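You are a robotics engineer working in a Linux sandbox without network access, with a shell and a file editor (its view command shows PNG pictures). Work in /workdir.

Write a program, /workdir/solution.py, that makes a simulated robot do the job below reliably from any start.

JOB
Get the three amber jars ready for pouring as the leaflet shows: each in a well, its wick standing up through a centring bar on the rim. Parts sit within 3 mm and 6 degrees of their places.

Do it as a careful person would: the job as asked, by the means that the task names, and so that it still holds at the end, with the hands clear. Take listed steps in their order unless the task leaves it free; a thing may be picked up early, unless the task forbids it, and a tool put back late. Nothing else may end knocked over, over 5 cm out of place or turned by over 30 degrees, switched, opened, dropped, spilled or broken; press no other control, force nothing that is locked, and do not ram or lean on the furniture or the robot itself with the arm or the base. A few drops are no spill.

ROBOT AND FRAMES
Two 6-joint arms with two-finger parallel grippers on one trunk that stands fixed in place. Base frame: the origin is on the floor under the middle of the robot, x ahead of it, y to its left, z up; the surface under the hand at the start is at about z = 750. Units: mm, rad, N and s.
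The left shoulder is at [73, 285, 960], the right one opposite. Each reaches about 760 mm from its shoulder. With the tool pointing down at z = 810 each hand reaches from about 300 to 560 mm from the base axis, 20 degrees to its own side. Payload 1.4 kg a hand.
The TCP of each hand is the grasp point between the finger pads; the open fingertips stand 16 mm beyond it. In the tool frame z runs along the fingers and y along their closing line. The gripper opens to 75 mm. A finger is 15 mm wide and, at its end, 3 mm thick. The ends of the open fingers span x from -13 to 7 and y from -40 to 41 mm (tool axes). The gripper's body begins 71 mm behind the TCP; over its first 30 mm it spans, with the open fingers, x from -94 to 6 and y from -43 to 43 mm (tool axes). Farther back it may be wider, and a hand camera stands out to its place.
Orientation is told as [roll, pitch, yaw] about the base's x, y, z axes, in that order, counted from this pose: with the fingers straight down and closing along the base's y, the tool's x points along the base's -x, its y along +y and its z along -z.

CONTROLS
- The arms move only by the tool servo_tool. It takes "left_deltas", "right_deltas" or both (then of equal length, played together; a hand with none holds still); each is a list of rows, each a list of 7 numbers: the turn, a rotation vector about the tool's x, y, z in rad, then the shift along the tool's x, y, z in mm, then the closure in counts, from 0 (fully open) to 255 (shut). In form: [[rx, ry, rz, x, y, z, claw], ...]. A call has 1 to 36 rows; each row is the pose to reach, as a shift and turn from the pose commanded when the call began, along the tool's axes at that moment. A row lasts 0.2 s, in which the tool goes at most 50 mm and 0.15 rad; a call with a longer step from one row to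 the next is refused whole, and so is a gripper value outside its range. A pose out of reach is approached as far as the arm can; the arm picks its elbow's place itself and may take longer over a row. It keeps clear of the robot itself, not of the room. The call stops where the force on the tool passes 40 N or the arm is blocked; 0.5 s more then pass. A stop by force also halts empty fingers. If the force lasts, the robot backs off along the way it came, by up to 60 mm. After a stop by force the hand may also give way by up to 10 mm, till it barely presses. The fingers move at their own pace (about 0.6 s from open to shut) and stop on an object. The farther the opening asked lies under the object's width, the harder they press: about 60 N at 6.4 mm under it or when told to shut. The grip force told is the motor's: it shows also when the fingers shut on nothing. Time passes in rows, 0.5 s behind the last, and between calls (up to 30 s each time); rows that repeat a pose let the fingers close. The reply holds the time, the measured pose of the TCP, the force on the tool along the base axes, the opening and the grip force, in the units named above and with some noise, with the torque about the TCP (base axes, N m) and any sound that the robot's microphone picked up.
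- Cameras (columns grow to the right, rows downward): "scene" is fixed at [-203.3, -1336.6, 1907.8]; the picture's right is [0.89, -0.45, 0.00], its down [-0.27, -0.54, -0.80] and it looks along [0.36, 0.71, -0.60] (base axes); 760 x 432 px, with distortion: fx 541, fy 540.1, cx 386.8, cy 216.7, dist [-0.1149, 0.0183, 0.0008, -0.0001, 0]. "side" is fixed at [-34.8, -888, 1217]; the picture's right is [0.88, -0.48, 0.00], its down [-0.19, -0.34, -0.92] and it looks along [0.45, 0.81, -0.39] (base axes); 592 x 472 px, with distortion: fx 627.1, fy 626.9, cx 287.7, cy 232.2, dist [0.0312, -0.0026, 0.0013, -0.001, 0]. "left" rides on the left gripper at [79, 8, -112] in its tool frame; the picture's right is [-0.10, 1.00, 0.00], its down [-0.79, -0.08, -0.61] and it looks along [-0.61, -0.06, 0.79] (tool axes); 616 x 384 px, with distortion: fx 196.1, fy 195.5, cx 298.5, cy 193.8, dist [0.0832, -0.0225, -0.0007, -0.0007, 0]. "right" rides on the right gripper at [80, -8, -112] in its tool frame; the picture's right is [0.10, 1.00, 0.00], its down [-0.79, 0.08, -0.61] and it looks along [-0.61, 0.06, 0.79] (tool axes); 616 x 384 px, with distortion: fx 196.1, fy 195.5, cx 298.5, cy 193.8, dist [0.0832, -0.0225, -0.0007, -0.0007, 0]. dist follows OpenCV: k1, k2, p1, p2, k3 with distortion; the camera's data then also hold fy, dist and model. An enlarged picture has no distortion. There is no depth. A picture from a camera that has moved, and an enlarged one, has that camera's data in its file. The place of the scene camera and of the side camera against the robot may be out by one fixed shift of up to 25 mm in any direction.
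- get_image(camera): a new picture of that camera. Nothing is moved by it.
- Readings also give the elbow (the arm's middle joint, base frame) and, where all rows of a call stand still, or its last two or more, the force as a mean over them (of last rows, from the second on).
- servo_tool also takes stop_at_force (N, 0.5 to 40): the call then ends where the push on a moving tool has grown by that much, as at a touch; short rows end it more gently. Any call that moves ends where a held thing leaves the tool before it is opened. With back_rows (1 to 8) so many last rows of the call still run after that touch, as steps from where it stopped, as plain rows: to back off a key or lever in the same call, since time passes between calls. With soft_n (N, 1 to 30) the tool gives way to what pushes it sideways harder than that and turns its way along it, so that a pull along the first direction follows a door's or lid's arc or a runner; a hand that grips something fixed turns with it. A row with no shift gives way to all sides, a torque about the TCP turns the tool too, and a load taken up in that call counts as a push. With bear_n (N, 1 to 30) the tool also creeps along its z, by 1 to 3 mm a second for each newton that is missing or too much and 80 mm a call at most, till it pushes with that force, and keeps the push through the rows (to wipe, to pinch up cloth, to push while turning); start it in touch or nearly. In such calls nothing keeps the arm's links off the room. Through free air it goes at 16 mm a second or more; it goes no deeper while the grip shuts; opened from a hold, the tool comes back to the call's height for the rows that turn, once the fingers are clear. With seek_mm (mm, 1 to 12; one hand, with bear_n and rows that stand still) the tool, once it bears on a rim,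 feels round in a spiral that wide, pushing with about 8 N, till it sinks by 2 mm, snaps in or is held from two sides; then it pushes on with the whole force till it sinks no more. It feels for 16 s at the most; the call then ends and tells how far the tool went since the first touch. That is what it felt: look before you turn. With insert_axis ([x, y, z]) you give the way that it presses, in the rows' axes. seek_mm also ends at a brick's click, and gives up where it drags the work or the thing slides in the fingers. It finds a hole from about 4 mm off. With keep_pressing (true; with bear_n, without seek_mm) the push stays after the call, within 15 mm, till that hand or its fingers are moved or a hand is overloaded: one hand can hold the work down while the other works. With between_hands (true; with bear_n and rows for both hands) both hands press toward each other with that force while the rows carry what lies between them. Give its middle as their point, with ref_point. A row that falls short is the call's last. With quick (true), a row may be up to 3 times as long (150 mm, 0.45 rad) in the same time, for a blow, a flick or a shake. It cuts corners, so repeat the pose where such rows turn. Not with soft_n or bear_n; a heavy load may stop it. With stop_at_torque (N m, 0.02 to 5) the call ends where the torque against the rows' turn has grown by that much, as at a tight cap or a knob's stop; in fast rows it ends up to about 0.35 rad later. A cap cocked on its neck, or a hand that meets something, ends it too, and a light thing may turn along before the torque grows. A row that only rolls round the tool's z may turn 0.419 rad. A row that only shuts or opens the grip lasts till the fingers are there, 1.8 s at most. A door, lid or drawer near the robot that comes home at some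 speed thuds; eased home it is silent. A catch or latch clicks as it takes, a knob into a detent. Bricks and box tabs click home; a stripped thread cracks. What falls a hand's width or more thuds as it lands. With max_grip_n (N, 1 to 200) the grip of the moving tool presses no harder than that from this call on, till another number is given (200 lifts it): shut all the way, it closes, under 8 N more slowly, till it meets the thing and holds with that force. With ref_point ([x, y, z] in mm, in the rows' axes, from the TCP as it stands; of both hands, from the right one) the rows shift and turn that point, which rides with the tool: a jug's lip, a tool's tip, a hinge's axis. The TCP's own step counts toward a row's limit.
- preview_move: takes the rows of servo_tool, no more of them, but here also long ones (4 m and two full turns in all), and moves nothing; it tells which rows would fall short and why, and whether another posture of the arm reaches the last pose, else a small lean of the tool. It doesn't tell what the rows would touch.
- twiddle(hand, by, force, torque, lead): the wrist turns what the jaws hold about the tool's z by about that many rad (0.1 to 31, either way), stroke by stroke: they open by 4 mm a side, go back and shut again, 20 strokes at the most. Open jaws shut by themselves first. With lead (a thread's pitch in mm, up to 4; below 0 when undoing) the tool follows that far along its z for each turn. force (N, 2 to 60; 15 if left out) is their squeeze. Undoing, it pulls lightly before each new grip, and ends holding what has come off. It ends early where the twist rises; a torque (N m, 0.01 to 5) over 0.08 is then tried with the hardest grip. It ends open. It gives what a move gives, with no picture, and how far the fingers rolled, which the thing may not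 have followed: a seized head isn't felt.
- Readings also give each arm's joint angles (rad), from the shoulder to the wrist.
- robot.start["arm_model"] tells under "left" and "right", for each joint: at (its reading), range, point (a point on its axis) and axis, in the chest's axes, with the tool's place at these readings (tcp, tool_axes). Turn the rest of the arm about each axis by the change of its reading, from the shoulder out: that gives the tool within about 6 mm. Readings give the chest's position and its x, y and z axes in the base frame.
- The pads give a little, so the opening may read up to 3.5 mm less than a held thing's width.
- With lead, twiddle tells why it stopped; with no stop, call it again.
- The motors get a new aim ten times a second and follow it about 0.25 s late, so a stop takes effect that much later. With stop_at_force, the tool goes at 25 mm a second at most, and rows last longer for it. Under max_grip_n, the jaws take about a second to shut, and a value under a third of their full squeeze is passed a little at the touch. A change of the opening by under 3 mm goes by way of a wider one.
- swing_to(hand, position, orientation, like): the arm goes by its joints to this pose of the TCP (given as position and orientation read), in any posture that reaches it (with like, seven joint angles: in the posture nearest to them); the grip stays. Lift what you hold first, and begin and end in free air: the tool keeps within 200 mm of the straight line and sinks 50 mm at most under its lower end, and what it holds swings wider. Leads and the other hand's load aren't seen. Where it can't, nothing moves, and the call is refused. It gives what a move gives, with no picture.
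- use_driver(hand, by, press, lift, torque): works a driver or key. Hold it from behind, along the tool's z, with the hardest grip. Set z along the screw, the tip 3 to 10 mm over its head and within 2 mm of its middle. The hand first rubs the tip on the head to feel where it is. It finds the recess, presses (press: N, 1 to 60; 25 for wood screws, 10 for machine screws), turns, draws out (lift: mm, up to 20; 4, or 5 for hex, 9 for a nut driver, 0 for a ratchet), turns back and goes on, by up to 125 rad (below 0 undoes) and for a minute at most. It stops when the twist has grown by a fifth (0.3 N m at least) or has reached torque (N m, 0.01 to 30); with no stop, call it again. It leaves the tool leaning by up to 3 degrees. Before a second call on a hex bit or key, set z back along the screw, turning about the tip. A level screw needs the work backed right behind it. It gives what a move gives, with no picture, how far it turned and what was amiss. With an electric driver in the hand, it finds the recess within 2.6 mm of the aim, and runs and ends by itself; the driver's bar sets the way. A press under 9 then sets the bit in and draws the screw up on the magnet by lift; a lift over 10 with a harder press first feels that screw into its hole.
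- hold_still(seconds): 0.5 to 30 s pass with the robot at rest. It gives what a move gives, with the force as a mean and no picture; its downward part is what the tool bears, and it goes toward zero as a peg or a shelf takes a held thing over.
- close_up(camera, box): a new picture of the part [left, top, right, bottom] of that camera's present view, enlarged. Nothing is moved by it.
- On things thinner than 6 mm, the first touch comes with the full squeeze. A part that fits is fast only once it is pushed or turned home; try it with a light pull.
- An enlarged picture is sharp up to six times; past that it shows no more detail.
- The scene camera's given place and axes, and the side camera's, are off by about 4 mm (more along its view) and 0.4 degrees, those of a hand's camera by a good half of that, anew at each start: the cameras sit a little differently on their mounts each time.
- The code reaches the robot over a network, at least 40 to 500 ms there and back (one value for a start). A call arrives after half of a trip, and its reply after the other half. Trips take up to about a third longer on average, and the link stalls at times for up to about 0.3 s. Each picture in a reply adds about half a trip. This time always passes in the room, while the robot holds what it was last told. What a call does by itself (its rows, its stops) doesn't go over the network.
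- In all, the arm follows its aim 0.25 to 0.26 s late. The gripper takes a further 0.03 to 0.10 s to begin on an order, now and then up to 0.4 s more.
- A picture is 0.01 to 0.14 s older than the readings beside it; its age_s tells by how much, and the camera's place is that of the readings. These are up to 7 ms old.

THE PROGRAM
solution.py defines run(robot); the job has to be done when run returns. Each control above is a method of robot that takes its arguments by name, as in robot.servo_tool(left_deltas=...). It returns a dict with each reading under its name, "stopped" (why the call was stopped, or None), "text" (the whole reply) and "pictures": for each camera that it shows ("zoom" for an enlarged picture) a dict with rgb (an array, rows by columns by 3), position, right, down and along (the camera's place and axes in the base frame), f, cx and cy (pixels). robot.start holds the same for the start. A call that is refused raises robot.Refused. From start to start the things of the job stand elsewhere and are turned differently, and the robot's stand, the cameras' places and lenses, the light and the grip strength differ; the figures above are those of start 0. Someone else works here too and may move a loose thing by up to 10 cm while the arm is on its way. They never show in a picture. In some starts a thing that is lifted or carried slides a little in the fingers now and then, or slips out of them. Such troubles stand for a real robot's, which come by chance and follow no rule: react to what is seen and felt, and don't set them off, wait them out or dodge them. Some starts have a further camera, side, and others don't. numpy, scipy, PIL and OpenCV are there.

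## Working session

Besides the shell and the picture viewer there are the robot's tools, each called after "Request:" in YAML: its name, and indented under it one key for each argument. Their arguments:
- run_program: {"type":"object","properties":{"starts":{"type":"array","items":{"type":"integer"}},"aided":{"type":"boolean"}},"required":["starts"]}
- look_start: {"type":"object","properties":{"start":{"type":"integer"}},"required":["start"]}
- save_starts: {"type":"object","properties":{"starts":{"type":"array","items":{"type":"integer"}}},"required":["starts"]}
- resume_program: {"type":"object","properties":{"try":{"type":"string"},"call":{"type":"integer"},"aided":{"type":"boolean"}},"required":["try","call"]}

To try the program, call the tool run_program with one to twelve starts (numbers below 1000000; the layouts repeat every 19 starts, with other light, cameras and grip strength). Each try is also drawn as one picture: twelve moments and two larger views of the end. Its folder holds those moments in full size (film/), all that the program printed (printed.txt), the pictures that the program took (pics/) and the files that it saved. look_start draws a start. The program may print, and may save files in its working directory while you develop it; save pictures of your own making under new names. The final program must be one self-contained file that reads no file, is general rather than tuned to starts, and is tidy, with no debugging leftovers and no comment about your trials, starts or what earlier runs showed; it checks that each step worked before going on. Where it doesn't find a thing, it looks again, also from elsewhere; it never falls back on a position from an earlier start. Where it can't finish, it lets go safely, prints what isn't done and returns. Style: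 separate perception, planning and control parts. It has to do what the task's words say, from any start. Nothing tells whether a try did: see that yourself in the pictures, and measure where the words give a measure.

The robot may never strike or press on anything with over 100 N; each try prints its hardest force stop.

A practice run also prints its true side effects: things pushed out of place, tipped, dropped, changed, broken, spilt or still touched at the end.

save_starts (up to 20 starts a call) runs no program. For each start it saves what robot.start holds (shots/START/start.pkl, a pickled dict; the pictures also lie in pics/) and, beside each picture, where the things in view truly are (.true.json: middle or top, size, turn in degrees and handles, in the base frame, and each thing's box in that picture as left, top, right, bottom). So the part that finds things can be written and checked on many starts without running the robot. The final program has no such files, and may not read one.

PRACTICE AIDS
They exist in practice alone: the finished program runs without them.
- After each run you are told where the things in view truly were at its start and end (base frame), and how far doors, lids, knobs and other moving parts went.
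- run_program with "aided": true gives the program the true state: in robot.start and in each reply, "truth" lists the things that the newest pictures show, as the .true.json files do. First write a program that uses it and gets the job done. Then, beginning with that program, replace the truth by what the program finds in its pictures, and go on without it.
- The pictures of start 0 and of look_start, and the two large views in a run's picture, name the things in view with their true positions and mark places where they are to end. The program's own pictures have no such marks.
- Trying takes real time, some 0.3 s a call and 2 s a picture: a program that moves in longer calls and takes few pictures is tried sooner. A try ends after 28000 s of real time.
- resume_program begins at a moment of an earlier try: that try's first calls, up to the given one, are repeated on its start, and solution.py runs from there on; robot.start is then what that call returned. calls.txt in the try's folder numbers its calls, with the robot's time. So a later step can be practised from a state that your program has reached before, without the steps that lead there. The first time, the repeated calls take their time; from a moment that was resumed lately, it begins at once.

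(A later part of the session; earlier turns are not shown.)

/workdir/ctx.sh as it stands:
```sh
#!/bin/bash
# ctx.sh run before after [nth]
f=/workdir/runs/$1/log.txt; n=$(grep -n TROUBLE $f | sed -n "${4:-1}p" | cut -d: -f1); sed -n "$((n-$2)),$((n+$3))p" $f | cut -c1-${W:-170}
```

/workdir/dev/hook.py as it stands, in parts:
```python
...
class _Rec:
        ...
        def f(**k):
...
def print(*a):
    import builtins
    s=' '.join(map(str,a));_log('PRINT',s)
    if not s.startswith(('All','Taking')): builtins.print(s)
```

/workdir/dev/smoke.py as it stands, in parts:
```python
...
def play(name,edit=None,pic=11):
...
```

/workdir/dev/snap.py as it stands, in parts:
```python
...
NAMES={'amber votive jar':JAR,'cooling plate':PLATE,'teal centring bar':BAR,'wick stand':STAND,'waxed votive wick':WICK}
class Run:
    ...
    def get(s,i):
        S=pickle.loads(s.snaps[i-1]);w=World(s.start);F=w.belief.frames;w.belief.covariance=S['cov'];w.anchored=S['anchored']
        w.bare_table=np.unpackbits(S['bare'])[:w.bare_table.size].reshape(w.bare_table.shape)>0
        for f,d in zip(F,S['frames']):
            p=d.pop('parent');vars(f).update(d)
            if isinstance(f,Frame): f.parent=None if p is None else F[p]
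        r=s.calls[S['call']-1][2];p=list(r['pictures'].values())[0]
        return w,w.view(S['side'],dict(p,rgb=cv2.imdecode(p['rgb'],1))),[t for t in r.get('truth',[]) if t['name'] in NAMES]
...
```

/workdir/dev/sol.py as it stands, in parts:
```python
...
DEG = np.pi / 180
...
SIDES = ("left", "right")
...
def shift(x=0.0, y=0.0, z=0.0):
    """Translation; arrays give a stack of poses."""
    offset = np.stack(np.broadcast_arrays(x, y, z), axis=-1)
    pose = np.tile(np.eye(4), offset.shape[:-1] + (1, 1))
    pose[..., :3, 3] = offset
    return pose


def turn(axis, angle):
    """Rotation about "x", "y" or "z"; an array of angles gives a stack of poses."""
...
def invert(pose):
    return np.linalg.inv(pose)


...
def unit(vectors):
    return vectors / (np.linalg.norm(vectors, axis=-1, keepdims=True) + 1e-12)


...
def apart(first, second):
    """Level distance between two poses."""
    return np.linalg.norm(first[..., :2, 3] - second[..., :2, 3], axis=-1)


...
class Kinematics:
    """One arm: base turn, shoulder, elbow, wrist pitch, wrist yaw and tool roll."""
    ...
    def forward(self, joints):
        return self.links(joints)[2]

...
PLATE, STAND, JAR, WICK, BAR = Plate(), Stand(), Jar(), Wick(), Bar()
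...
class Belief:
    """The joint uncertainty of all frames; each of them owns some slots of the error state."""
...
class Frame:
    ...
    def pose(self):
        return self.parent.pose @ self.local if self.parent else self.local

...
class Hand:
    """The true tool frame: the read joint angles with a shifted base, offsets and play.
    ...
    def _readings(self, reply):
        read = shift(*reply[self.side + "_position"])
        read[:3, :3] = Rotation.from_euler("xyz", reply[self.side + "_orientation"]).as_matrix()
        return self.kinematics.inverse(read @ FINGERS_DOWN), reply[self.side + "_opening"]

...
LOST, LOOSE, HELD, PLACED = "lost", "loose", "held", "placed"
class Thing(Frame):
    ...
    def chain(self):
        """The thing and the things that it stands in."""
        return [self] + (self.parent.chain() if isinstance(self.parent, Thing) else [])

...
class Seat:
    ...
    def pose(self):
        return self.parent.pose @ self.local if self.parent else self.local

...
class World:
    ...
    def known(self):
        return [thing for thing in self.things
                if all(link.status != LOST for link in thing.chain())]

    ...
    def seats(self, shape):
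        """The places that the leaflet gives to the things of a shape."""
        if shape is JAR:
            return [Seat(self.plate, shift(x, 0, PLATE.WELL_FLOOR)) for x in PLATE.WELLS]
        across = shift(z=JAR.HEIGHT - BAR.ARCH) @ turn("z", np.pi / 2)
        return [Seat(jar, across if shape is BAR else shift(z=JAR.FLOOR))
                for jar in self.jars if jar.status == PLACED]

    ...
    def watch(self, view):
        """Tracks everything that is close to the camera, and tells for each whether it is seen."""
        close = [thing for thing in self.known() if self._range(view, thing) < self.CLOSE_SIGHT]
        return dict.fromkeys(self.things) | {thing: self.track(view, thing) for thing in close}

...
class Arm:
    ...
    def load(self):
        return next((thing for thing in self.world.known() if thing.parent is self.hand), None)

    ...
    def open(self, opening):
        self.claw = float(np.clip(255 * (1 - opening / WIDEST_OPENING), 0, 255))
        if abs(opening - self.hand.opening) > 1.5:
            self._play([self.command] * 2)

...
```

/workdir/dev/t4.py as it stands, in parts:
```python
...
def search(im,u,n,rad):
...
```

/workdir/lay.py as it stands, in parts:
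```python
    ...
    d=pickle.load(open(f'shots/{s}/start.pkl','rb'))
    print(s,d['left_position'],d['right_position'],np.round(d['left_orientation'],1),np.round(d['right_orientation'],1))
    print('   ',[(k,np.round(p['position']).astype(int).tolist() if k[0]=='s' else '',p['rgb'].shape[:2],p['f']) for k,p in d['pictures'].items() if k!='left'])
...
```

```bash
cd /workdir/dev && cat > acc.py <<'E'
from snap import *
import re
from multiprocessing import Pool
def one(name):
    L=open('/workdir/runs/%s/log.txt'%name).read().split('\n');R=Run(name);pics=[];out=[]
    for l in L:
        m=re.search(r'pic(\d+) f',l)
        if m: pics.append(int(m[1]))
        m=re.search(r'PLACED (\w+?)(\d) ',l)
        if m:
            k,i=m[1],int(m[2]);row=dict(run=name,k=k,i=i)
            for tag,p in (('held',pics[-2]),('after',pics[-1])):
                w,v,T=R.get(p);w.watch(v);t=getattr(w,k+'s')[i]
                s=min(w.seats(t.shape),key=lambda s:apart(s.pose,t.pose));row[tag]=(t.pose-s.pose)[:3,3];row[tag+'tilt']=t.pose[:2,2]
                if tag=='held': row['side']=v.camera;row['tool']=w.hands[v.camera].pose
            out.append(row)
    w,v,T=R.get(R.n);w.watch(v)
    for row in out:
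        t=getattr(w,row['k']+'s')[row['i']]
        if t.status!=PLACED: row['end']=None;continue
        s=min(w.seats(t.shape),key=lambda s:apart(s.pose,t.pose));row['end']=(t.pose-s.pose)[:3,3]
        s=min(w.seats(JAR),key=lambda s:apart(s.pose,t.pose));row['well']=(t.pose-s.pose)[:3,3];row['pos']=t.pose[:3,3]
    return out
if __name__=='__main__':
    names=[os.path.basename(d) for b in sys.argv[1:] for d in sorted(glob.glob('/workdir/runs/%s_*'%b))]
    rows=sum(Pool(2).map(one,names),[]);pickle.dump(rows,open('/tmp/acc.pkl','wb'))
    np.set_printoptions(precision=2)
    for k in('jar','wick','bar'):
        for side in SIDES:
            r=[x for x in rows if x['k']==k and x['side']==side and x['end'] is not None]
            if not r: continue
            print(k,side,len(r))
            for tag,f in(('held',lambda x:x['held']),('release',lambda x:x['after']-x['held']),('end-after',lambda x:x['end']-x['after']),('end',lambda x:x['end']),('well',lambda x:x['well'])):
                a=np.array([f(x) for x in r]);print('   %-10s'%tag,a.mean(0),a.std(0)[:2],'top',np.sort(np.hypot(a[:,0],a[:,1]))[::-1][:5])
E
time python acc.py 015 017 021
```

```text
jar left 77
   held       [ 1.39 -0.73  0.33] [0.61 0.62] top [2.95 2.95 2.87 2.86 2.73]
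   release    [-0.74  0.52 -0.24] [0.29 0.28] top [1.68 1.48 1.38 1.36 1.36]
   end-after  [-0.33  0.36  0.4 ] [0.32 0.19] top [1.36 1.14 1.13 1.03 0.94]
   end        [0.32 0.16 0.49] [0.65 0.62] top [1.78 1.64 1.5  1.48 1.47]
   well       [0.32 0.16 0.49] [0.65 0.62] top [1.78 1.64 1.5  1.48 1.47]
jar right 31
   held       [2.02 0.75 0.47] [0.47 0.43] top [2.82 2.71 2.71 2.71 2.71]
   release    [-0.88 -0.33 -0.35] [0.26 0.18] top [1.45 1.33 1.31 1.27 1.23]
   end-after  [-0.47 -0.37  0.29] [0.4  0.19] top [2.09 1.46 1.38 0.94 0.88]
   end        [0.66 0.05 0.41] [0.64 0.56] top [1.59 1.44 1.43 1.41 1.4 ]
   well       [0.66 0.05 0.41] [0.64 0.56] top [1.59 1.44 1.43 1.41 1.4 ]
wick left 14
   held       [0.2  0.2  0.33] [0.73 0.45] top [1.53 1.33 1.27 1.11 0.99]
   release    [-0.36  0.12 -0.34] [0.52 0.3 ] top [1.15 0.9  0.85 0.81 0.8 ]
   end-after  [-0.55  0.16 -0.12] [0.64 0.48] top [2.2  1.91 1.84 0.89 0.49]
   end        [-0.7   0.49 -0.13] [0.89 0.76] top [2.1  2.09 2.09 2.09 2.03]
   well       [-0.06  0.7   7.38] [0.95 0.84] top [1.92 1.84 1.84 1.8  1.6 ]
wick right 101
   held       [ 0.07 -0.46  0.51] [0.64 0.58] top [1.58 1.55 1.51 1.5  1.48]
   release    [-0.06 -0.05 -0.52] [0.35 0.28] top [2.42 1.37 1.15 1.14 1.09]
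   end-after  [-0.24 -0.12 -0.09] [0.33 0.4 ] top [2.66 1.65 1.57 1.43 1.29]
   end        [-0.22 -0.64 -0.1 ] [0.71 0.67] top [2.38 1.96 1.94 1.93 1.89]
   well       [ 0.18 -0.49  7.37] [0.95 0.9 ] top [2.79 2.46 2.41 2.3  2.3 ]
bar left 24
   held       [ 0.49 -0.57  1.63] [0.51 0.67] top [1.93 1.71 1.46 1.41 1.4 ]
   release    [-0.96 -0.01 -1.81] [0.43 0.32] top [2.05 1.84 1.44 1.38 1.26]
   end-after  [ 0.18  0.07 -0.14] [0.11 0.13] top [0.43 0.38 0.38 0.36 0.35]
   end        [-0.29 -0.51 -0.31] [0.29 0.52] top [1.42 1.28 1.17 1.16 1.03]
   well       [ 0.12 -0.13 52.18] [0.67 0.5 ] top [1.56 1.55 1.35 1.17 1.13]
bar right 83
   held       [ 0.42 -0.32  0.7 ] [0.52 0.5 ] top [1.81 1.76 1.71 1.66 1.65]
   release    [-0.9  -0.06 -0.87] [0.52 0.13] top [2.37 2.17 2.   1.89 1.86]
   end-after  [ 0.29 -0.01 -0.13] [0.21 0.12] top [1.28 0.86 0.74 0.72 0.63]
   end        [-0.19 -0.39 -0.29] [0.38 0.5 ] top [1.8  1.76 1.72 1.47 1.3 ]
   well       [ 0.32 -0.35 52.16] [0.73 0.88] top [2.94 2.41 2.29 2.09 2.07]
real	2m34.903s
user	4m33.813s
sys	0m2.929s
```

```bash
cd /workdir && awk '/PLACE wick2/,/PLACED bar2/' runs/021_start69/log.txt | cut -c1-150 | awk '/PLACE /{p=1} p{print} /PLACED/{p=0}'
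```

```text
134  364 PLACE wick2 on jar1 (0.0,0.0,7.0)
136         pic55 f196 plate:100e3~2.6
137         pic56 f387 plate:100e3 jar0:94 jar1:85/85e6 jar2:100e1 wick1:100e1 wick2:100
138  377     slide (-0.2,1.1,-10.4) miss (-0.5,1.0,1.3) q [ 2 -1 -3  3  1  1]
141  395     settle (0.5,-1.0,-59.3) miss (0.3,0.0,-0.2) q [ 0  1  0 -2  0  3]
142         pic57 f557 plate:100e2~2.1 jar0:94 jar1:94 jar2:95e1 wick2:100e2
143  402     settle (-0.0,1.5,1.1) miss (0.3,0.6,0.4) q [ 1  0  0 -2  2  0]
144         pic58 f557 plate:100e2~1.4 jar0:93 jar1:92 jar2:95e1 wick2:100e2
145  405     slide (-0.6,0.8,-6.6) miss (0.9,-1.3,-0.3) q [-2  1  0 -1  1 -2]
146         pic59 f557 plate:100e2 jar0:96e6 jar1:91 jar2:100e1 wick2:100e1
148  411     lift 50 went (1.4,0.4,55.2)
149         pic60 f558 plate:100e3 jar0:92 jar1:91 jar2:100e1 wick2:100e5~1.4
149  411   PLACED wick2 0.45 (1.4,-0.0,-0.0,-0.0,0.1,0.0) 
162  453 PLACE wick0 on jar0 (0.0,0.0,7.0)
165         pic65 f196 plate:98e4~6.2 stand:94e4 bar0:96e6 bar1:100e2~1.8 bar2:98
166         pic66 f364 plate:100e3 jar0:91 jar1:88 jar2:93e4 wick0:97 wick1:100e4 wick2:98e4
167  468     slide (0.0,5.2,-13.2) miss (1.0,-0.5,1.8) q [-1 -2 -2 -2 -2  1]
168  475     settle (-1.0,0.5,-59.8) miss (0.2,-0.2,0.9) q [ 0 -1 -1  0  1  2]
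169         pic67 f557 plate:100e1~2.9 jar0:93 jar1:96e4 wick0:100e2 wick2:100e3
170  482     settle (-0.8,1.5,-2.8) miss (0.2,-0.6,0.7) q [ 0  0 -2  1 -3  1]
171         pic68 f557 plate:100e1~1.4 jar0:91 jar1:96e4 wick0:95e1 wick2:100e3
172  485     slide (-0.5,1.4,-7.8) miss (-1.3,0.8,-0.9) q [-1 -2  5  0 -2  0]
173         pic69 f557 plate:95e2~1.1 jar0:85/89 jar1:96e4 wick2:90e3
175  491     lift 50 went (1.3,-0.0,52.3)
176         pic70 f558 plate:100e2~1.1 jar0:95 jar1:92e5 wick0:100e4~1.8 wick2:100e3
176  491   PLACED wick0 0.61 (-0.2,-1.8,-0.1,0.0,-0.1,-0.0) 
193  534 PLACE bar2 on jar2 (0.0,0.0,52.0)
195         pic77 f196 plate:99e6~3.3 stand:100e0 bar0:99
196         pic78 f462 plate:100e1 jar1:90e6 jar2:90 bar0:92e5 bar2:95e6 wick1:100e5 wick2:100e5
197  547     slide (0.6,0.4,-8.1) miss (-0.8,0.2,-2.5) q [ 2  1  7 -4  3  0]
198  553     settle (0.8,-0.2,-27.5) miss (-0.5,-0.7,-0.9) q [-1  0  2  1  2  4]
199         pic79 f554 plate:100e0~1.2 jar1:95e3 jar2:98e4 bar2:100e6 wick1:100e2 wick2:100e2
200  559     settle (0.7,1.7,0.8) miss (-1.1,-0.2,-0.6) q [ 0 -3  7 -2 -1  0]
201         pic80 f554 plate:100e0~1.4 jar1:97e3 jar2:98e4 bar2:100e6 wick1:100e2 wick2:100e2
202  565     slide (0.8,2.3,-37.9) miss (-0.2,-0.8,0.6) q [-1 -3  3  1  2  5]
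203         pic81 f554 plate:100e1 jar1:90e3 jar2:86/86e5 bar2:95e5 wick1:96e2
205  572     lift 50 went (0.7,0.1,52.9)
206         pic82 f560 plate:100e2 jar1:95e3 jar2:87/87e5 bar2:99~1.7 wick1:100e2 wick2:100e4
206  572   PLACED bar2 0.58 (-0.8,-1.5,-0.2,0.0,0.0,-0.3) 
```

```bash
cd /workdir/dev && cat > play.py <<'E'
from snap import *
from multiprocessing import Pool
def one(name):
    R=Run(name);out=[]
    wf,v,T=R.get(R.n)
    for p in range(11,R.n+1):
        call=pickle.loads(R.snaps[p-1])['call']
        w,v,T=R.get(p)
        if v.focal<300: continue
        h=w.hands[v.camera];ref=min([t for t in w.known() if t.chain()[-1].status!=HELD],key=lambda t:apart(t.pose,h.pose))
        b=invert(ref.pose)@h.pose;seen=w.watch(v)
        if not seen[ref]: continue
        inn=(h.pose-ref.pose@b)[:3,3]
        out.append(dict(run=name,p=p,call=call,side=v.camera,q=h.joints,err=h.errors.copy(),inn=inn,pos=h.pose[:3,3],base=h.kinematics.base,ref=w.things.index(ref),rel=invert(ref.pose)@h.pose,refpose=ref.pose,plate=invert(w.plate.pose)@h.pose,load=[t.shape.name for t in w.things if t.status==HELD]))
    H={s:Hand(Belief(),s,R.start) for s in SIDES}
    hist=[(i+1,n,k,{s:H[s]._readings(r)[0] for s in SIDES}) for i,(n,k,r) in enumerate(R.calls) if isinstance(r,dict) and 'left_position' in r]
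    return name,out,hist
if __name__=='__main__':
    names=[os.path.basename(d) for b in sys.argv[1:] for d in sorted(glob.glob('/workdir/runs/%s_*'%b))]
    pickle.dump(Pool(2).map(one,names),open('/tmp/play.pkl','wb'))
E
time python play.py 021; cat > /tmp/p2.py <<'E'
import sys;sys.path.insert(0,'/workdir/dev')
from snap import *
D=pickle.load(open('/tmp/play.pkl','rb'))
name,out,hist=D[7]
K=Kinematics('right',Run(name).start)
last=None
for r in out:
    if r['side']!='right' or r['ref']<2: continue
    F=K.forward(r['q']);d=r['pos']-r['base'];t=unit(np.cross(Z,d));rad=np.hypot(*d[:2])
    true=shift(565,0,750)@turn('z',np.pi/2 if r['plate'][0,3]*r['pos'][1]>0 else -np.pi/2)@r['plate']
    qs=[h[3]['right'][0] for h in hist if h[0]<=r['call'] and h[1]=='servo_tool'][-4:]
    print(r['p'],r['load'],r['pos'].round(),'dq1',(1e3*np.diff(qs)).round(),'tang err %.1f mm'%((true-F)[:3,3]@t),'inn %.1f'%(r['inn']@t),'play %.1f'%(1e3*r['err'][9]))
E
python /tmp/p2.py
```

```text
21 [] [451. 112. 834.] dq1 [   0. 1169.   23.] tang err -5.1 mm inn 0.1 play -0.4
22 [] [451. 116. 796.] dq1 [23.  3.  1.] tang err -4.7 mm inn -1.8 play 0.2
23 [] [451. 118. 796.] dq1 [3. 1. 2.] tang err -4.4 mm inn 0.1 play 0.3
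24 ['jar'] [453. 119. 814.] dq1 [-1.  1.  0.] tang err -5.7 mm inn -1.4 play -1.2
29 [] [564.   0. 855.] dq1 [ 1. -1. -1.] tang err -2.2 mm inn 0.6 play 0.4
45 ['wick'] [562. -91. 914.] dq1 [  0.   0. 233.] tang err -0.6 mm inn -0.2 play 0.3
46 ['wick'] [562. -91. 846.] dq1 [233.  -1.   3.] tang err -1.6 mm inn -0.8 play -0.7
47 ['wick'] [563. -91. 842.] dq1 [-1.  3.  0.] tang err -1.5 mm inn -0.4 play -0.4
48 [] [564. -90. 899.] dq1 [ 0. -0. -1.] tang err -0.9 mm inn 1.5 play 0.4
50 [] [ 541. -247.  877.] dq1 [  -1.    0. -301.] tang err 0.8 mm inn -0.0 play 0.2
51 [] [ 541. -248.  828.] dq1 [-1. -1.  1.] tang err 0.7 mm inn 0.4 play 0.2
52 [] [ 541. -247.  829.] dq1 [-1.  1. -1.] tang err 1.2 mm inn 0.8 play 0.6
53 [] [ 540. -248.  827.] dq1 [ 1. -1.  1.] tang err 0.2 mm inn -0.4 play -0.7
56 ['wick'] [561.  -4. 916.] dq1 [ -1.   1. 443.] tang err -1.6 mm inn 0.1 play -0.1
57 ['wick'] [561.  -4. 847.] dq1 [-2.  1. -2.] tang err -2.5 mm inn -1.2 play -0.6
58 ['wick'] [562.  -3. 848.] dq1 [ 1. -2.  2.] tang err -3.0 mm inn -1.3 play -1.0
59 ['wick'] [561.  -3. 840.] dq1 [-2.  2. -3.] tang err -1.3 mm inn 0.8 play 1.3
60 [] [563.  -2. 895.] dq1 [-3.  2. -0.] tang err -1.9 mm inn 1.4 play -0.1
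74 [] [ 561. -319.  822.] dq1 [  0.  -1. 397.] tang err 1.8 mm inn 0.0 play 0.9
75 [] [ 560. -320.  777.] dq1 [397.  -3.   2.] tang err 1.8 mm inn 0.8 play 0.1
78 ['centring bar'] [560. -91. 913.] dq1 [ -2.   0. 415.] tang err 0.1 mm inn -0.1 play 0.4
79 ['centring bar'] [560. -92. 874.] dq1 [415.   2.  -2.] tang err -0.6 mm inn -0.8 play -0.7
80 ['centring bar'] [560. -91. 874.] dq1 [ 2. -2.  1.] tang err -1.1 mm inn -0.9 play -1.0
81 ['centring bar'] [561. -91. 836.] dq1 [-2.  1.  1.] tang err -1.1 mm inn -0.7 play -0.5
82 [] [561. -90. 889.] dq1 [ 1.  1. -0.] tang err -1.1 mm inn -0.5 play -0.5
84 [] [ 663. -262.  819.] dq1 [  -0.   -0. -302.] tang err 2.4 mm inn -0.1 play 1.6
85 [] [ 662. -263.  775.] dq1 [-302.    1.   -1.] tang err 1.6 mm inn 0.5 play 0.1
88 ['centring bar'] [555.  -2. 914.] dq1 [  0.  -0. 482.] tang err -2.7 mm inn -0.1 play -0.9
89 ['centring bar'] [554.  -3. 875.] dq1 [482.   0.  -3.] tang err -1.9 mm inn -0.1 play 0.1
90 ['centring bar'] [556.  -1. 837.] dq1 [ 0. -3.  2.] tang err -2.6 mm inn -0.8 play -0.6
91 [] [555.  -1. 890.] dq1 [ 2. -0.  0.] tang err -2.7 mm inn -0.6 play -0.6
93 [] [ 514. -447.  824.] dq1 [   0.   -2. -901.] tang err -0.2 mm inn 0.0 play -1.3
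94 [] [ 513. -444.  778.] dq1 [-901.    8.   -4.] tang err 0.4 mm inn 0.2 play 0.2
98 [] [398.  18. 824.] dq1 [-0.  1.  2.] tang err -4.7 mm inn -1.7 play -0.2
real	3m2.217s
user	5m34.827s
sys	0m2.238s
```

```bash
cd /workdir/dev && cat > /tmp/p2.py <<'E'
import sys;sys.path.insert(0,'/workdir/dev')
from snap import *
import re
from collections import defaultdict
D=pickle.load(open('/tmp/play.pkl','rb'))
G=defaultdict(list)
for name,out,hist in D:
    st=Run(name).start;K={s:Kinematics(s,st) for s in SIDES}
    tag={};op='';last='';n=0
    for l in open('/workdir/runs/%s/log.txt'%name):
        m=re.search(r' (PICK|PLACE|PUT|EXAMINE|JOB) (\D+)',l)
        if m: op=m[1]+' '+m[2].strip()[:4];last='0go';n=0
        m=re.search(r' (slide|settle|lift) ',l)
        if m:
            last=m[1]
            if last=='settle': n+=1;last='1settle%d'%min(n,2)
            else: last={'slide':'2slide','lift':'3lift'}[last]
        m=re.search(r'pic(\d+) f',l)
        if m: tag[int(m[1])]=(op,last)
    base=None
    for r in out:
        op,last=tag[r['p']]
        if op[:2] not in('PI','PL'): continue
        F=K[r['side']].forward(r['q']);d=r['pos']-r['base'];t=unit(np.cross(Z,d));u=np.cross(t,Z)
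        if last=='0go': ref=r['ref'];refpose=r['refpose'];platepose=r['refpose']@r['rel']@invert(r['plate'])
        true=platepose@r['plate'] if op[:2]=='PL' else refpose@r['rel']
        if op[:2]=='PI' and r['ref']!=ref: continue
        e=np.array([t,u,Z])@(true-F)[:3,3]
        if last=='0go':
            base=e;qs=np.diff([h[3][r['side']][0] for h in hist if h[0]<=r['call']]);qs=qs[np.abs(qs)>0.02];sense=int(np.sign(qs[-1]))*K[r['side']].sign
        G[op,r['side'],sense,last].append(np.r_[e-base,np.array([t,u,Z])@r['inn']])
np.set_printoptions(precision=2)
for k in sorted(G):
    a=np.array(G[k])
    if len(a)>3: print(k,len(a),'err',a.mean(0)[:3],a.std(0)[:3],' inn',a.mean(0)[3:],a.std(0)[3:])
E
python /tmp/p2.py
```

```text
('PICK bar', 'left', -1, '0go') 8 err [0. 0. 0.] [0. 0. 0.]  inn [ 0.32  0.23 -0.05] [0.2  0.2  0.16]
('PICK bar', 'left', -1, '1settle1') 4 err [-0.09 -0.74 -0.09] [0.72 0.52 0.17]  inn [-0.33 -0.3  -0.17] [0.51 0.35 0.12]
('PICK bar', 'left', -1, '2slide') 8 err [ 0.37 -0.5   0.07] [0.57 0.43 0.31]  inn [ 0.52 -0.09  0.  ] [0.6  0.46 0.48]
('PICK bar', 'right', -1, '0go') 24 err [0. 0. 0.] [0. 0. 0.]  inn [-0.12  0.15  0.27] [0.53 0.57 0.32]
('PICK bar', 'right', -1, '1settle1') 5 err [-0.98 -0.45  0.52] [0.89 1.07 0.62]  inn [-0.34  0.06  0.2 ] [1.   0.74 0.5 ]
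('PICK bar', 'right', -1, '2slide') 24 err [-0.15 -0.21  0.35] [0.62 0.58 0.34]  inn [0.44 0.52 0.46] [0.71 0.93 0.36]
('PICK bar', 'right', 1, '0go') 7 err [0. 0. 0.] [0. 0. 0.]  inn [-0.11  0.14  0.12] [0.08 0.23 0.13]
('PICK bar', 'right', 1, '2slide') 7 err [-0.17 -0.    0.3 ] [0.45 0.33 0.4 ]  inn [-0.14  0.5   0.45] [0.59 0.48 0.5 ]
('PICK jar', 'left', -1, '0go') 15 err [0. 0. 0.] [0. 0. 0.]  inn [ 0.11 -0.03  0.07] [0.05 0.18 0.24]
('PICK jar', 'left', -1, '2slide') 15 err [ 0.2  -0.04 -0.14] [0.67 0.3  0.26]  inn [ 0.56  0.26 -0.23] [0.73 0.45 0.32]
('PICK jar', 'left', 1, '0go') 12 err [0. 0. 0.] [0. 0. 0.]  inn [0.08 0.07 0.14] [0.05 0.14 0.17]
('PICK jar', 'left', 1, '2slide') 12 err [ 0.29 -0.17 -0.11] [0.39 0.35 0.3 ]  inn [-0.43  0.26 -0.  ] [0.51 0.67 0.49]
('PICK jar', 'right', 1, '0go') 10 err [0. 0. 0.] [0. 0. 0.]  inn [0.06 0.13 0.05] [0.07 0.21 0.18]
('PICK jar', 'right', 1, '2slide') 10 err [-0.3  -0.44 -0.03] [0.74 0.65 0.47]  inn [-1.23 -0.6  -0.73] [0.72 0.52 0.63]
('PICK wick', 'left', -1, '0go') 8 err [0. 0. 0.] [0. 0. 0.]  inn [ 0.32  0.02 -0.17] [0.44 0.52 0.44]
('PICK wick', 'left', -1, '1settle1') 6 err [ 0.36 -0.19  0.34] [0.86 0.56 0.43]  inn [ 0.94 -0.28 -0.29] [0.7  0.31 0.64]
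('PICK wick', 'left', -1, '1settle2') 5 err [0.26 0.16 0.53] [1.2  0.41 0.67]  inn [ 0.49 -0.22 -0.06] [0.82 0.19 0.41]
('PICK wick', 'right', -1, '0go') 26 err [0. 0. 0.] [0. 0. 0.]  inn [-0.29 -0.13 -0.07] [2.24 0.29 0.32]
('PICK wick', 'right', -1, '1settle1') 24 err [-0.66  0.15  0.38] [0.5  0.45 0.46]  inn [0.38 0.72 0.52] [0.43 0.4  0.48]
('PICK wick', 'right', -1, '1settle2') 23 err [-0.67  0.37  0.4 ] [0.58 0.52 0.45]  inn [0.23 0.6  0.33] [0.5  0.26 0.3 ]
('PICK wick', 'right', -1, '3lift') 4 err [-0.23  0.31 -0.04] [0.32 0.3  0.26]  inn [ 0.57  0.22 -0.02] [0.29 0.11 0.11]
('PICK wick', 'right', 1, '0go') 10 err [0. 0. 0.] [0. 0. 0.]  inn [-0.13 -0.3  -0.1 ] [0.3  0.48 0.48]
('PICK wick', 'right', 1, '1settle1') 6 err [-0.3   0.39 -0.05] [0.41 0.3  0.66]  inn [-0.25  1.15  0.15] [0.39 0.24 0.81]
('PICK wick', 'right', 1, '1settle2') 5 err [-0.54  0.33 -0.02] [0.61 0.19 0.2 ]  inn [0.01 0.58 0.21] [0.39 0.09 0.13]
('PLACE bar', 'left', 1, '0go') 9 err [0. 0. 0.] [0. 0. 0.]  inn [-1.4  -0.81  0.55] [2.91 1.65 0.78]
('PLACE bar', 'left', 1, '1settle1') 9 err [ 0.32 -0.25  0.27] [0.48 0.4  0.23]  inn [-0.56  0.36  0.41] [0.39 0.54 0.34]
('PLACE bar', 'left', 1, '2slide') 9 err [ 0.51 -0.52  0.52] [0.61 0.68 0.14]  inn [-0.05  0.34  0.43] [0.36 0.37 0.27]
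('PLACE bar', 'left', 1, '3lift') 9 err [ 0.09 -0.54  0.29] [0.52 0.44 0.33]  inn [-0.37 -0.17  0.06] [0.39 0.29 0.37]
('PLACE bar', 'right', -1, '0go') 4 err [0. 0. 0.] [0. 0. 0.]  inn [ 0.11 -0.15  0.05] [0.16 0.26 0.22]
('PLACE bar', 'right', -1, '1settle1') 4 err [-0.15 -0.31  0.31] [0.57 0.33 0.18]  inn [ 0.35 -0.37  0.02] [0.58 0.26 0.18]
('PLACE bar', 'right', -1, '2slide') 4 err [-0.9  -0.58  0.24] [0.42 0.48 0.2 ]  inn [-0.47 -0.17 -0.16] [0.2  0.26 0.18]
('PLACE bar', 'right', -1, '3lift') 4 err [-0.56 -0.34  0.09] [0.77 0.22 0.2 ]  inn [-0.   -0.18 -0.12] [0.69 0.17 0.21]
('PLACE bar', 'right', 1, '0go') 25 err [0. 0. 0.] [0. 0. 0.]  inn [-0.11  0.06 -0.2 ] [0.25 0.35 0.33]
('PLACE bar', 'right', 1, '1settle1') 21 err [ 0.05 -0.24  0.21] [0.66 0.26 0.5 ]  inn [-0.3  -0.31 -0.25] [0.61 0.28 0.41]
('PLACE bar', 'right', 1, '1settle2') 5 err [-0.06 -0.36  0.1 ] [0.6  0.21 0.29]  inn [-0.22 -0.32 -0.27] [0.48 0.22 0.11]
('PLACE bar', 'right', 1, '2slide') 26 err [-0.31 -0.46  0.34] [0.7  0.38 0.52]  inn [-0.54 -0.1   0.04] [0.51 0.24 0.28]
('PLACE bar', 'right', 1, '3lift') 23 err [ 0.07 -0.23  0.27] [0.68 0.28 0.33]  inn [ 0.13 -0.13 -0.  ] [0.56 0.38 0.24]
('PLACE jar', 'left', -1, '0go') 27 err [0. 0. 0.] [0. 0. 0.]  inn [-0.05 -0.08 -0.01] [0.12 0.15 0.19]
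('PLACE jar', 'left', -1, '1settle1') 27 err [ 0.   -0.11  0.19] [0.78 0.32 0.52]  inn [ 0.75 -0.44 -0.42] [0.74 0.36 0.46]
('PLACE jar', 'left', -1, '1settle2') 5 err [ 0.3  -0.2  -0.05] [0.63 0.23 0.45]  inn [ 0.73 -0.43 -0.37] [0.44 0.22 0.14]
('PLACE jar', 'left', -1, '2slide') 27 err [-0.13 -0.14  0.16] [0.7  0.34 0.41]  inn [ 0.35 -0.11 -0.21] [0.42 0.37 0.32]
('PLACE jar', 'left', -1, '3lift') 27 err [-0.34  0.1   0.11] [0.65 0.3  0.53]  inn [-0.42 -1.29 -0.15] [0.76 0.69 0.27]
('PLACE jar', 'right', -1, '0go') 5 err [0. 0. 0.] [0. 0. 0.]  inn [ 0.14 -0.17  0.07] [0.22 0.18 0.26]
('PLACE jar', 'right', -1, '1settle1') 5 err [-0.95  0.02  0.  ] [0.69 0.23 0.2 ]  inn [-0.22  0.56  0.51] [0.48 0.4  0.46]
('PLACE jar', 'right', -1, '2slide') 5 err [-0.73  0.03  0.08] [0.91 0.3  0.26]  inn [0.01 0.57 0.37] [0.82 0.29 0.3 ]
('PLACE jar', 'right', -1, '3lift') 5 err [-0.6   0.16  0.19] [0.48 0.3  0.26]  inn [ 0.05 -0.89  0.26] [0.67 0.62 0.26]
('PLACE jar', 'right', 1, '3lift') 4 err [1.41 1.18 1.46] [2.97 2.16 1.58]  inn [ 0.26 -1.81  0.22] [0.18 0.04 0.24]
('PLACE wick', 'left', -1, '1settle2') 5 err [ 0.01 -0.24 -0.47] [0.56 0.04 0.19]  inn [0.38 0.   0.02] [0.69 0.05 0.21]
('PLACE wick', 'left', -1, '2slide') 5 err [-2.03  1.42 -3.56] [3.93 3.46 6.76]  inn [0.06 0.18 0.09] [0.56 0.14 0.31]
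('PLACE wick', 'left', 1, '0go') 6 err [0. 0. 0.] [0. 0. 0.]  inn [-0.3  -0.12  0.31] [0.31 0.24 0.19]
('PLACE wick', 'left', 1, '1settle1') 6 err [ 0.45 -0.04  0.41] [0.35 0.31 0.26]  inn [-0.41  0.83  0.95] [0.72 0.5  0.71]
('PLACE wick', 'left', 1, '1settle2') 6 err [ 1.31 -0.39  0.08] [0.71 0.14 0.42]  inn [0.19 0.43 0.43] [0.62 0.3  0.24]
('PLACE wick', 'left', 1, '2slide') 10 err [ 0.87 -0.26  0.14] [0.72 0.25 0.28]  inn [0.04 0.3  0.25] [0.53 0.24 0.23]
('PLACE wick', 'left', 1, '3lift') 6 err [ 0.52 -0.13  0.23] [0.68 0.06 0.13]  inn [-0.33  0.13  0.17] [0.5  0.93 0.29]
('PLACE wick', 'right', 1, '0go') 33 err [0. 0. 0.] [0. 0. 0.]  inn [ 0.02 -0.05 -0.04] [0.17 0.23 0.36]
('PLACE wick', 'right', 1, '1settle1') 33 err [-0.08 -0.36  0.28] [0.61 0.37 0.36]  inn [-0.7  -0.47 -0.21] [0.47 0.4  0.49]
('PLACE wick', 'right', 1, '1settle2') 22 err [-0.08 -0.37  0.16] [0.58 0.33 0.27]  inn [-0.53 -0.34 -0.22] [0.44 0.23 0.25]
('PLACE wick', 'right', 1, '2slide') 39 err [-0.01 -0.39  0.2 ] [0.56 0.4  0.32]  inn [-0.35 -0.21 -0.18] [0.49 0.28 0.26]
('PLACE wick', 'right', 1, '3lift') 33 err [ 0.14 -0.26  0.17] [0.6  0.3  0.36]  inn [ 0.21  0.02 -0.15] [0.71 2.14 0.33]
```

```bash
cd /workdir/dev && cat > /tmp/p3.py <<'E'
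import sys;sys.path.insert(0,'/workdir/dev')
from snap import *
from collections import defaultdict
rows=pickle.load(open('/tmp/acc.pkl','rb'));G=defaultdict(list)
for name in sorted({r['run'] for r in rows if r['run'][:3]==sys.argv[1]}):
    R=Run(name);T={}
    for n,k,r in R.calls[::-1][:8]:
        for t in r.get('truth',[]) if isinstance(r,dict) else []:
            if t['name'] in NAMES and 'centre' in t: T.setdefault(NAMES[t['name']],set()).add(tuple(t['centre']))
    P=[t for n,k,r in R.calls if isinstance(r,dict) for t in r.get('truth',[]) if t['name']=='cooling plate']
    print(name,P[0]['centre'],P[-1]['centre'],P[0]['yaw'],P[-1]['yaw'])
    wells=[(shift(*P[-1]['centre'])@turn('z',P[-1]['yaw']*DEG)@shift(x))[:2,3] for x in PLATE.WELLS]
    near=lambda L,p:np.array(min(L,key=lambda c:np.linalg.norm(c[:2]-p[:2])))[:2]
    for r in {(r['k'],r['i']):r for r in rows if r['run']==name and r['end'] is not None}.values():
        s=dict(jar=JAR,wick=WICK,bar=BAR)[r['k']];c=near(T[s],r['pos']);well=c-near(wells,r['pos']);rel=well if s is JAR else c-near(T[JAR],r['pos'])
        G[r['k'],r['side']].append(np.r_[rel,rel-r['end'][:2],rel-r['held'][:2],well,well-r['well'][:2]])
np.set_printoptions(precision=2)
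print('true rel | -end | -held | true well | -est')
for k in sorted(G): a=np.array(G[k]);print(k,len(a),'\n  ',a.mean(0),'\n  ',a.std(0))
E
python /tmp/p3.py 015
```

```text
015_start38 [415.0, -100.0, 762.0] [415.0, -100.0, 762.0] -90.0 -90.0
015_start39 [515.0, -50.0, 762.0] [515.0, -50.0, 762.0] -90.0 -90.0
015_start40 [415.0, -100.0, 762.0] [415.0, -100.0, 762.0] -90.0 -90.0
015_start41 [515.0, -100.0, 762.0] [515.0, -100.0, 762.0] -90.0 -90.0
015_start42 [465.0, -50.0, 762.0] [465.0, -50.0, 762.0] -90.0 -90.0
015_start43 [465.0, -50.0, 762.0] [465.0, -50.0, 762.0] -90.0 -90.0
015_start44 [465.0, -50.0, 762.0] [465.0, -50.0, 762.0] -90.0 -90.0
015_start45 [365.0, -50.0, 762.0] [365.0, -50.0, 762.0] -90.0 -90.0
015_start46 [470.0, 258.0, 762.0] [470.0, 258.0, 762.0] -45.0 -45.0
015_start47 [465.0, -50.0, 762.0] [465.0, -50.0, 762.0] -90.0 -90.0
015_start48 [415.0, -100.0, 762.0] [415.0, -100.0, 762.0] -90.0 -90.0
015_start49 [465.0, -50.0, 762.0] [465.0, -50.0, 762.0] -90.0 -90.0
true rel | -end | -held | true well | -est
('bar', 'left') 10 
   [-0.2  -0.6   0.16 -0.06 -0.52  0.02 -0.7  -0.4  -0.42 -0.22] 
   [0.4  0.66 0.46 0.43 0.78 0.51 0.61 0.45 0.28 0.31]
('bar', 'right') 26 
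   [ 0.   -0.31  0.15 -0.02 -0.32 -0.08 -0.15 -0.15 -0.43 -0.17] 
   [0.55 0.46 0.4  0.33 0.59 0.37 0.66 0.82 0.28 0.31]
('jar', 'left') 27 
   [-0.33  0.15 -0.43 -0.19 -1.47  0.7  -0.33  0.15 -0.43 -0.19] 
   [0.66 0.67 0.29 0.33 0.51 0.49 0.66 0.67 0.29 0.33]
('jar', 'right') 9 
   [ 0.    0.22 -0.7  -0.14 -1.98 -0.72  0.    0.22 -0.7  -0.14] 
   [0.67 0.42 0.34 0.4  0.52 0.54 0.67 0.42 0.34 0.4 ]
('wick', 'left') 3 
   [ 0.    0.    0.18  0.17 -0.35 -0.05 -0.33 -0.33 -0.18 -0.02] 
   [0.82 0.82 0.53 0.49 1.18 0.65 0.79 0.96 0.1  0.37]
('wick', 'right') 33 
   [ 0.21 -0.55  0.36  0.12  0.13 -0.07 -0.03 -0.33 -0.16 -0.06] 
   [0.59 0.66 0.4  0.51 0.42 0.41 0.8  0.72 0.39 0.4 ]
```

```bash
cd /workdir/dev && cat > rp.py <<'E'
from snap import *
import re
from multiprocessing import Pool
from collections import defaultdict
SETS={'base':(0,1.5),'d3':(3,1.5),'d3p1':(3,1.1),'d5p1':(5,1.1),'p1':(0,1.1)}
feel=Hand.feel;P=[0]
def f(s,r):
    b=s.joints;feel(s,r);i=s.slots.start+3;s.belief.covariance[i,i]+=(P[0]*1e-3)**2*abs(s.joints[0]-b[0])
Hand.feel=f
def one(name):
    L=open('/workdir/runs/%s/log.txt'%name).read().split('\n');R=Run(name);pics=[];out=[];first=None
    for l in L:
        m=re.search(r'pic(\d+) f',l)
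        if m: pics.append(int(m[1]))
        if ' PLACE ' in l: first=pics[-1]
        if 'TROUBLE' in l: first=None
        m=re.search(r'PLACED (\w+?)(\d) ',l)
        if m and first:
            k,i=m[1],int(m[2]);V={p:R.get(p)[1] for p in range(first,pics[-1])};res={}
            for key,(d,pl) in SETS.items():
                P[0]=d;Hand.PLAY[0]=pl*1e-3
                w,v,T=R.get(first);w.watch(v);t=getattr(w,k+'s')[i];h=w.hands[v.camera];call=pickle.loads(R.snaps[first-1])['call'];res[key]=[]
                for p in range(first+1,pics[-1]):
                    c=pickle.loads(R.snaps[p-1])['call']
                    for n,kk,r in R.calls[call:c-1]: h.feel(r)
                    call=c;rel=lambda:(t.pose-min(w.seats(t.shape),key=lambda s:apart(s.pose,t.pose)).pose)[:3,3]
                    a=rel();(w.watch if V[p].focal>250 else w.explore)(V[p]);res[key].append((a,rel()))
            out.append((k,v.camera,res))
    return out
if __name__=='__main__':
    names=[os.path.basename(d) for b in sys.argv[1:] for d in sorted(glob.glob('/workdir/runs/%s_*'%b))][:8]
    rows=sum(Pool(2).map(one,names),[]);np.set_printoptions(precision=2)
    for k,side in(('jar','left'),('wick','right'),('bar','right')):
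        for st,sl in(('first',slice(2,3)),('later',slice(3,None))):
            for key in SETS:
                a=np.array([np.r_[b[1]-x[0],x[1]-x[0]] for kk,s,res in rows if (kk,s)==(k,side) for x,b in zip(res[key][sl],res['base'][sl])])
                print(k,st,'%-5s'%key,len(a),a.mean(0),a.std(0))
E
time python rp.py 021
```

```text
jar first base  19 [ 0.11  0.89 -0.42  0.11  0.89 -0.42] [0.48 0.72 0.51 0.48 0.72 0.51]
jar first d3    19 [ 0.1   0.87 -0.42  0.1   0.87 -0.42] [0.49 0.74 0.51 0.49 0.74 0.51]
jar first d3p1  19 [ 0.07  0.83 -0.42  0.07  0.83 -0.42] [0.5  0.76 0.51 0.49 0.76 0.51]
jar first d5p1  19 [ 0.06  0.82 -0.42  0.06  0.82 -0.42] [0.51 0.78 0.51 0.51 0.77 0.5 ]
jar first p1    19 [ 0.09  0.85 -0.42  0.09  0.85 -0.42] [0.48 0.75 0.51 0.48 0.74 0.51]
jar later base  21 [ 0.22  0.58 -0.24  0.22  0.58 -0.24] [0.42 0.47 0.32 0.42 0.47 0.32]
jar later d3    21 [ 0.21  0.57 -0.24  0.21  0.57 -0.24] [0.41 0.47 0.32 0.41 0.47 0.32]
jar later d3p1  21 [ 0.19  0.53 -0.24  0.19  0.53 -0.24] [0.41 0.47 0.32 0.4  0.47 0.32]
jar later d5p1  21 [ 0.18  0.53 -0.24  0.18  0.52 -0.24] [0.4  0.47 0.32 0.4  0.47 0.32]
jar later p1    21 [ 0.2   0.54 -0.24  0.2   0.54 -0.24] [0.41 0.47 0.32 0.41 0.46 0.32]
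wick first base  24 [ 0.16 -0.89 -0.06  0.16 -0.89 -0.06] [0.48 0.51 0.42 0.48 0.51 0.42]
wick first d3    24 [ 0.12 -0.86 -0.06  0.12 -0.86 -0.06] [0.5  0.52 0.42 0.5  0.52 0.42]
wick first d3p1  24 [ 0.07 -0.79 -0.06  0.07 -0.79 -0.06] [0.51 0.52 0.42 0.5  0.52 0.42]
wick first d5p1  24 [ 0.03 -0.78 -0.06  0.03 -0.78 -0.06] [0.52 0.52 0.42 0.52 0.52 0.42]
wick first p1    24 [ 0.12 -0.81 -0.05  0.12 -0.81 -0.05] [0.49 0.51 0.42 0.49 0.51 0.42]
wick later base  51 [ 0.04 -0.49 -0.09  0.04 -0.49 -0.09] [0.38 0.54 0.24 0.38 0.54 0.24]
wick later d3    51 [ 0.02 -0.48 -0.09  0.02 -0.48 -0.09] [0.38 0.54 0.24 0.38 0.54 0.24]
wick later d3p1  51 [-0.02 -0.43 -0.09 -0.01 -0.43 -0.09] [0.38 0.55 0.24 0.38 0.55 0.24]
wick later d5p1  51 [-0.03 -0.43 -0.1  -0.03 -0.42 -0.09] [0.38 0.55 0.24 0.38 0.55 0.24]
wick later p1    51 [ 0.   -0.44 -0.09  0.01 -0.44 -0.09] [0.37 0.55 0.24 0.37 0.55 0.24]
bar first base  16 [-0.12 -0.19 -0.11 -0.12 -0.19 -0.11] [0.42 0.49 0.29 0.42 0.49 0.29]
bar first d3    16 [-0.12 -0.19 -0.11 -0.12 -0.19 -0.11] [0.42 0.51 0.28 0.42 0.51 0.28]
bar first d3p1  16 [-0.13 -0.16 -0.11 -0.13 -0.16 -0.11] [0.42 0.53 0.29 0.42 0.52 0.29]
bar first d5p1  16 [-0.13 -0.16 -0.11 -0.13 -0.16 -0.11] [0.43 0.54 0.28 0.42 0.53 0.28]
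bar first p1    16 [-0.13 -0.16 -0.11 -0.13 -0.16 -0.11] [0.42 0.51 0.29 0.41 0.5  0.29]
bar later base  17 [ 0.49 -0.48 -0.27  0.49 -0.48 -0.27] [0.35 0.53 0.4  0.35 0.53 0.4 ]
bar later d3    17 [ 0.49 -0.48 -0.27  0.49 -0.49 -0.26] [0.36 0.54 0.4  0.36 0.54 0.4 ]
bar later d3p1  17 [ 0.48 -0.47 -0.26  0.48 -0.46 -0.26] [0.37 0.54 0.4  0.37 0.54 0.4 ]
bar later d5p1  17 [ 0.48 -0.47 -0.26  0.48 -0.46 -0.26] [0.37 0.55 0.4  0.37 0.54 0.4 ]
bar later p1    17 [ 0.48 -0.47 -0.27  0.48 -0.46 -0.26] [0.36 0.54 0.4  0.36 0.54 0.4 ]
real	5m42.055s
user	10m59.603s
sys	0m0.728s
```

```bash
cd /workdir && W=170 ./ctx.sh 021_start72 12 12 1; echo; W=170 ./ctx.sh 021_start70 32 22 3
```

```text
 20   42 PICK jar0 left (324.7,190.7,750.0) tilt 0 cost 0.9 lean 15 q [ 0.4  0.3  2.3  0.3  1.5 -0.1] open 75 
 22         pic11 f196 plate:100e2~1.3 jar0:92~1.2 jar1:99 bar0:89~3.0 bar2:89
 23         pic12 f557 jar0:94 jar1:93e3
 24   54     slide (0.2,-1.5,-18.6) miss (-0.9,-0.5,-0.3) q [ 3 -2  4 -3  1  4]
 25   56     slide (0.9,0.5,-24.7) miss (0.1,-0.1,0.7) q [ 0 -4  1  0  0  1]
 26         pic13 f554 jar0:88~1.1 jar1:100e1
 27   58     slide (-1.0,-0.1,-6.3) miss (-1.9,0.1,0.3) q [ 2 -7  8 -2  0 -1]
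 28   61     shut 50.7
 29   63     lift 22 went (-0.2,0.5,23.1)
 30         pic14 f548 plate:95e1 jar0:98e6 jar1:97e3~1.1
 30   63   held (1.6,-1.0,-0.4) 
 30   63 PLACE jar0 on plate (88.0,0.0,12.0)
 31   70 TROUBLE something holds the left hand back
 31   70 PRINT Taking stock again: something holds the left hand back.
 32   73     lift 44 went (-0.1,2.0,44.6)
 32   73 PLACE jar0 on plate (88.0,0.0,12.0)
 34         pic15 f196 plate:92e4~2.9 stand:100e1 jar2:95e4
 35         pic16 f521 plate:93e3 jar0:1/96~28.4 jar2:85/85e5
 36   82     slide (-0.2,-6.5,12.8) miss (-0.9,-1.5,-0.2) q [ 2  0  2 -2 -3  3]
 37   88     settle (0.9,1.5,-5.8) miss (-1.1,-0.7,-0.5) q [3 0 2 0 1 2]
 38         pic17 f557 plate:94e5~1.5 jar0:91 jar2:92
 39   91     slide (1.2,-0.7,-20.5) miss (0.9,-0.9,2.6) q [ 1 -3 -5  3 -1  0]
 40         pic18 f557 plate:92e5 jar0:86/84e6 jar2:89e5
 42   97     lift 50 went (1.6,0.4,51.8)
 43         pic19 f558 plate:91e4~1.3 jar0:90~1.1 jar2:100e4

319         pic128 f552 bar2:88e6
319  762   held (0.7,-0.1,0.9) 
319  762 PLACE bar2 on jar2 (0.0,0.0,52.0)
321         pic129 f196 plate:100~3.4 stand:100 bar1:98
322         pic130 f545 plate:100e3 stand:100e5 jar1:78/86e4 jar2:78/79 bar0:99 bar2:91e6 wick0:100e4 wick1:100e2
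323  773     slide (0.5,0.9,-6.5) miss (-0.2,-0.6,-1.9) q [ 0  1  6 -5  2  1]
325  785     settle (0.2,0.6,-28.1) miss (-0.9,0.0,-0.3) q [1 1 0 3 0 0]
326         pic131 f552 plate:100e2~1.2 stand:100e3 jar1:90e3 jar2:85/83e6 bar0:98e6 bar2:91e6 wick1:100e1
327  790     slide (0.8,2.0,-38.3) miss (-0.2,0.4,-0.3) q [ 1 -2  5 -6  0  2]
328         pic132 f552 plate:100e2 stand:100e1 jar1:97e3 jar2:86/86e5 bar0:100e4 bar2:89e5 wick0:96e2
330  796     lift 50 went (-0.5,-0.8,51.4)
331         pic133 f557 plate:100e4 stand:100e3 jar1:93e3 jar2:82/82e6 bar0:98 bar2:93 wick0:96e2 wick1:100e2
331  796   PLACED bar2 0.11 (0.0,-0.3,-0.1,0.0,0.0,0.0) 
331  796 PICK bar1 right (690.3,-413.3,749.9) tilt 0 cost 4.2 lean 45 q [-0.2  1.3  0.8  0.4  1.2 -0.4] open 64 
334         pic134 f196 stand:100e1~2.0 bar1:85/96~2.3
335         pic135 f557 bar1:96
336  808     slide (5.3,-3.0,-15.8) miss (-0.2,0.3,-4.8) q [ 0  9  0 -6 -1 -5]
337  810     slide (0.2,-0.3,-20.2) miss (-0.9,-0.9,-1.2) q [-2  3 -3  5 -1 -2]
338         pic136 f554 bar1:91
339  812     slide (0.6,0.4,-5.3) miss (0.6,-1.3,-0.3) q [-2  0  3 -8  0  0]
340  814     shut 21.3
341  817     lift 22 went (1.6,0.1,25.5)
342         pic137 f550 bar1:100e6~8.9
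342  817   held (5.0,-4.3,-3.4) 
342  817 PLACE bar1 on jar0 (0.0,0.0,52.0)
345         pic138 f196 plate:100e1~4.6 stand:93e3
346         pic139 f458 plate:100e1 jar0:93e6 jar1:95e3 bar0:98e6 bar1:57/100~9.5 wick1:100e2 wick2:100e4
347  836     slide (-6.1,0.0,2.1) miss (-0.3,-0.3,-0.3) q [ 0 -1  1  1 -1  2]
348  842     settle (0.3,0.3,-29.7) miss (0.1,0.8,-0.2) q [  1   0   3 -10  -1  -1]
349         pic140 f551 jar0:87/91e4 jar1:94e1 bar0:96e2 bar1:99 wick2:97e3
350  847     slide (-0.6,-0.3,-38.5) miss (6.3,7.3,13.8) q [  2 -11  -9 -37  10   1]
351         pic141 f551 jar0:91e5~1.1 jar1:77/77e1 bar1:100 wick2?:44e1
351  847 TROUBLE the centring bar does not go down into its place
351  847 PRINT Taking stock again: the centring bar does not go down into its place.
352  850     lift 6 went (0.2,-0.3,8.3)
352  850 PLACE bar1 on jar0 (0.0,0.0,52.0)
354         pic142 f196
355         pic143 f446 jar0:96e5 jar1:92e2 bar0:93e5 bar1:77/76e5~5.6 wick1:96e2 wick2:96e4
356  856     slide (2.5,-0.6,-13.0) miss (-1.2,-0.4,-0.7) q [ 2 -2  5 -1  4  5]
357  863     settle (1.2,0.4,-29.3) miss (-0.2,-0.4,-0.2) q [-1 -3  7 -6 -2 -2]
358         pic144 f554 jar0:93e4~1.7 jar1:91e1 bar0:97e3 bar1?:45/46 wick2:94e2
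359  868     slide (1.1,0.2,-38.3) miss (8.3,7.3,16.0) q [  1 -17  -7 -39  14  -1]
360         pic145 f554 jar0:100e4 jar1:100e1 bar0:94e1 bar1:61/62e6 wick2?:0e1
360  868 TROUBLE the centring bar does not go down into its place
360  868 PRINT Taking stock again: the centring bar does not go down into its place.
360  868 PLACE bar1 on jar0 (0.0,0.0,52.0)
362         pic146 f196 plate:100e1 stand:100e2
363         pic147 f419 plate:100e0 jar0:97e6 jar1:95e3 bar0:93e6 bar1:73/48e6~3.7 wick1:100e2 wick2:100e4
364  876     slide (1.9,-1.3,-12.9) miss (-0.7,-0.3,-0.9) q [ 2  0  5 -2  6  5]
365  882     settle (0.7,0.3,-29.1) miss (0.5,0.5,-0.2) q [ 0  1  1 -5 -1 -2]
366         pic148 f553 jar0:98e5 jar1:92e2 bar0:91e4 bar1:92e5~1.2 wick2:100e2
367  887     slide (0.5,0.6,-38.9) miss (1.0,0.4,0.4) q [ 0  1  0 -6  5  3]
368         pic149 f553 plate:100e1 jar0:89e4 jar1:87/87e2 bar0:96e2 bar1:100e4 wick2:100e2
370  893     lift 50 went (0.1,-0.5,51.7)
371         pic150 f557 plate:100e1 jar0:88e5 jar1:97e2 bar0:100e3 bar1:98 wick2:80/100e2
```

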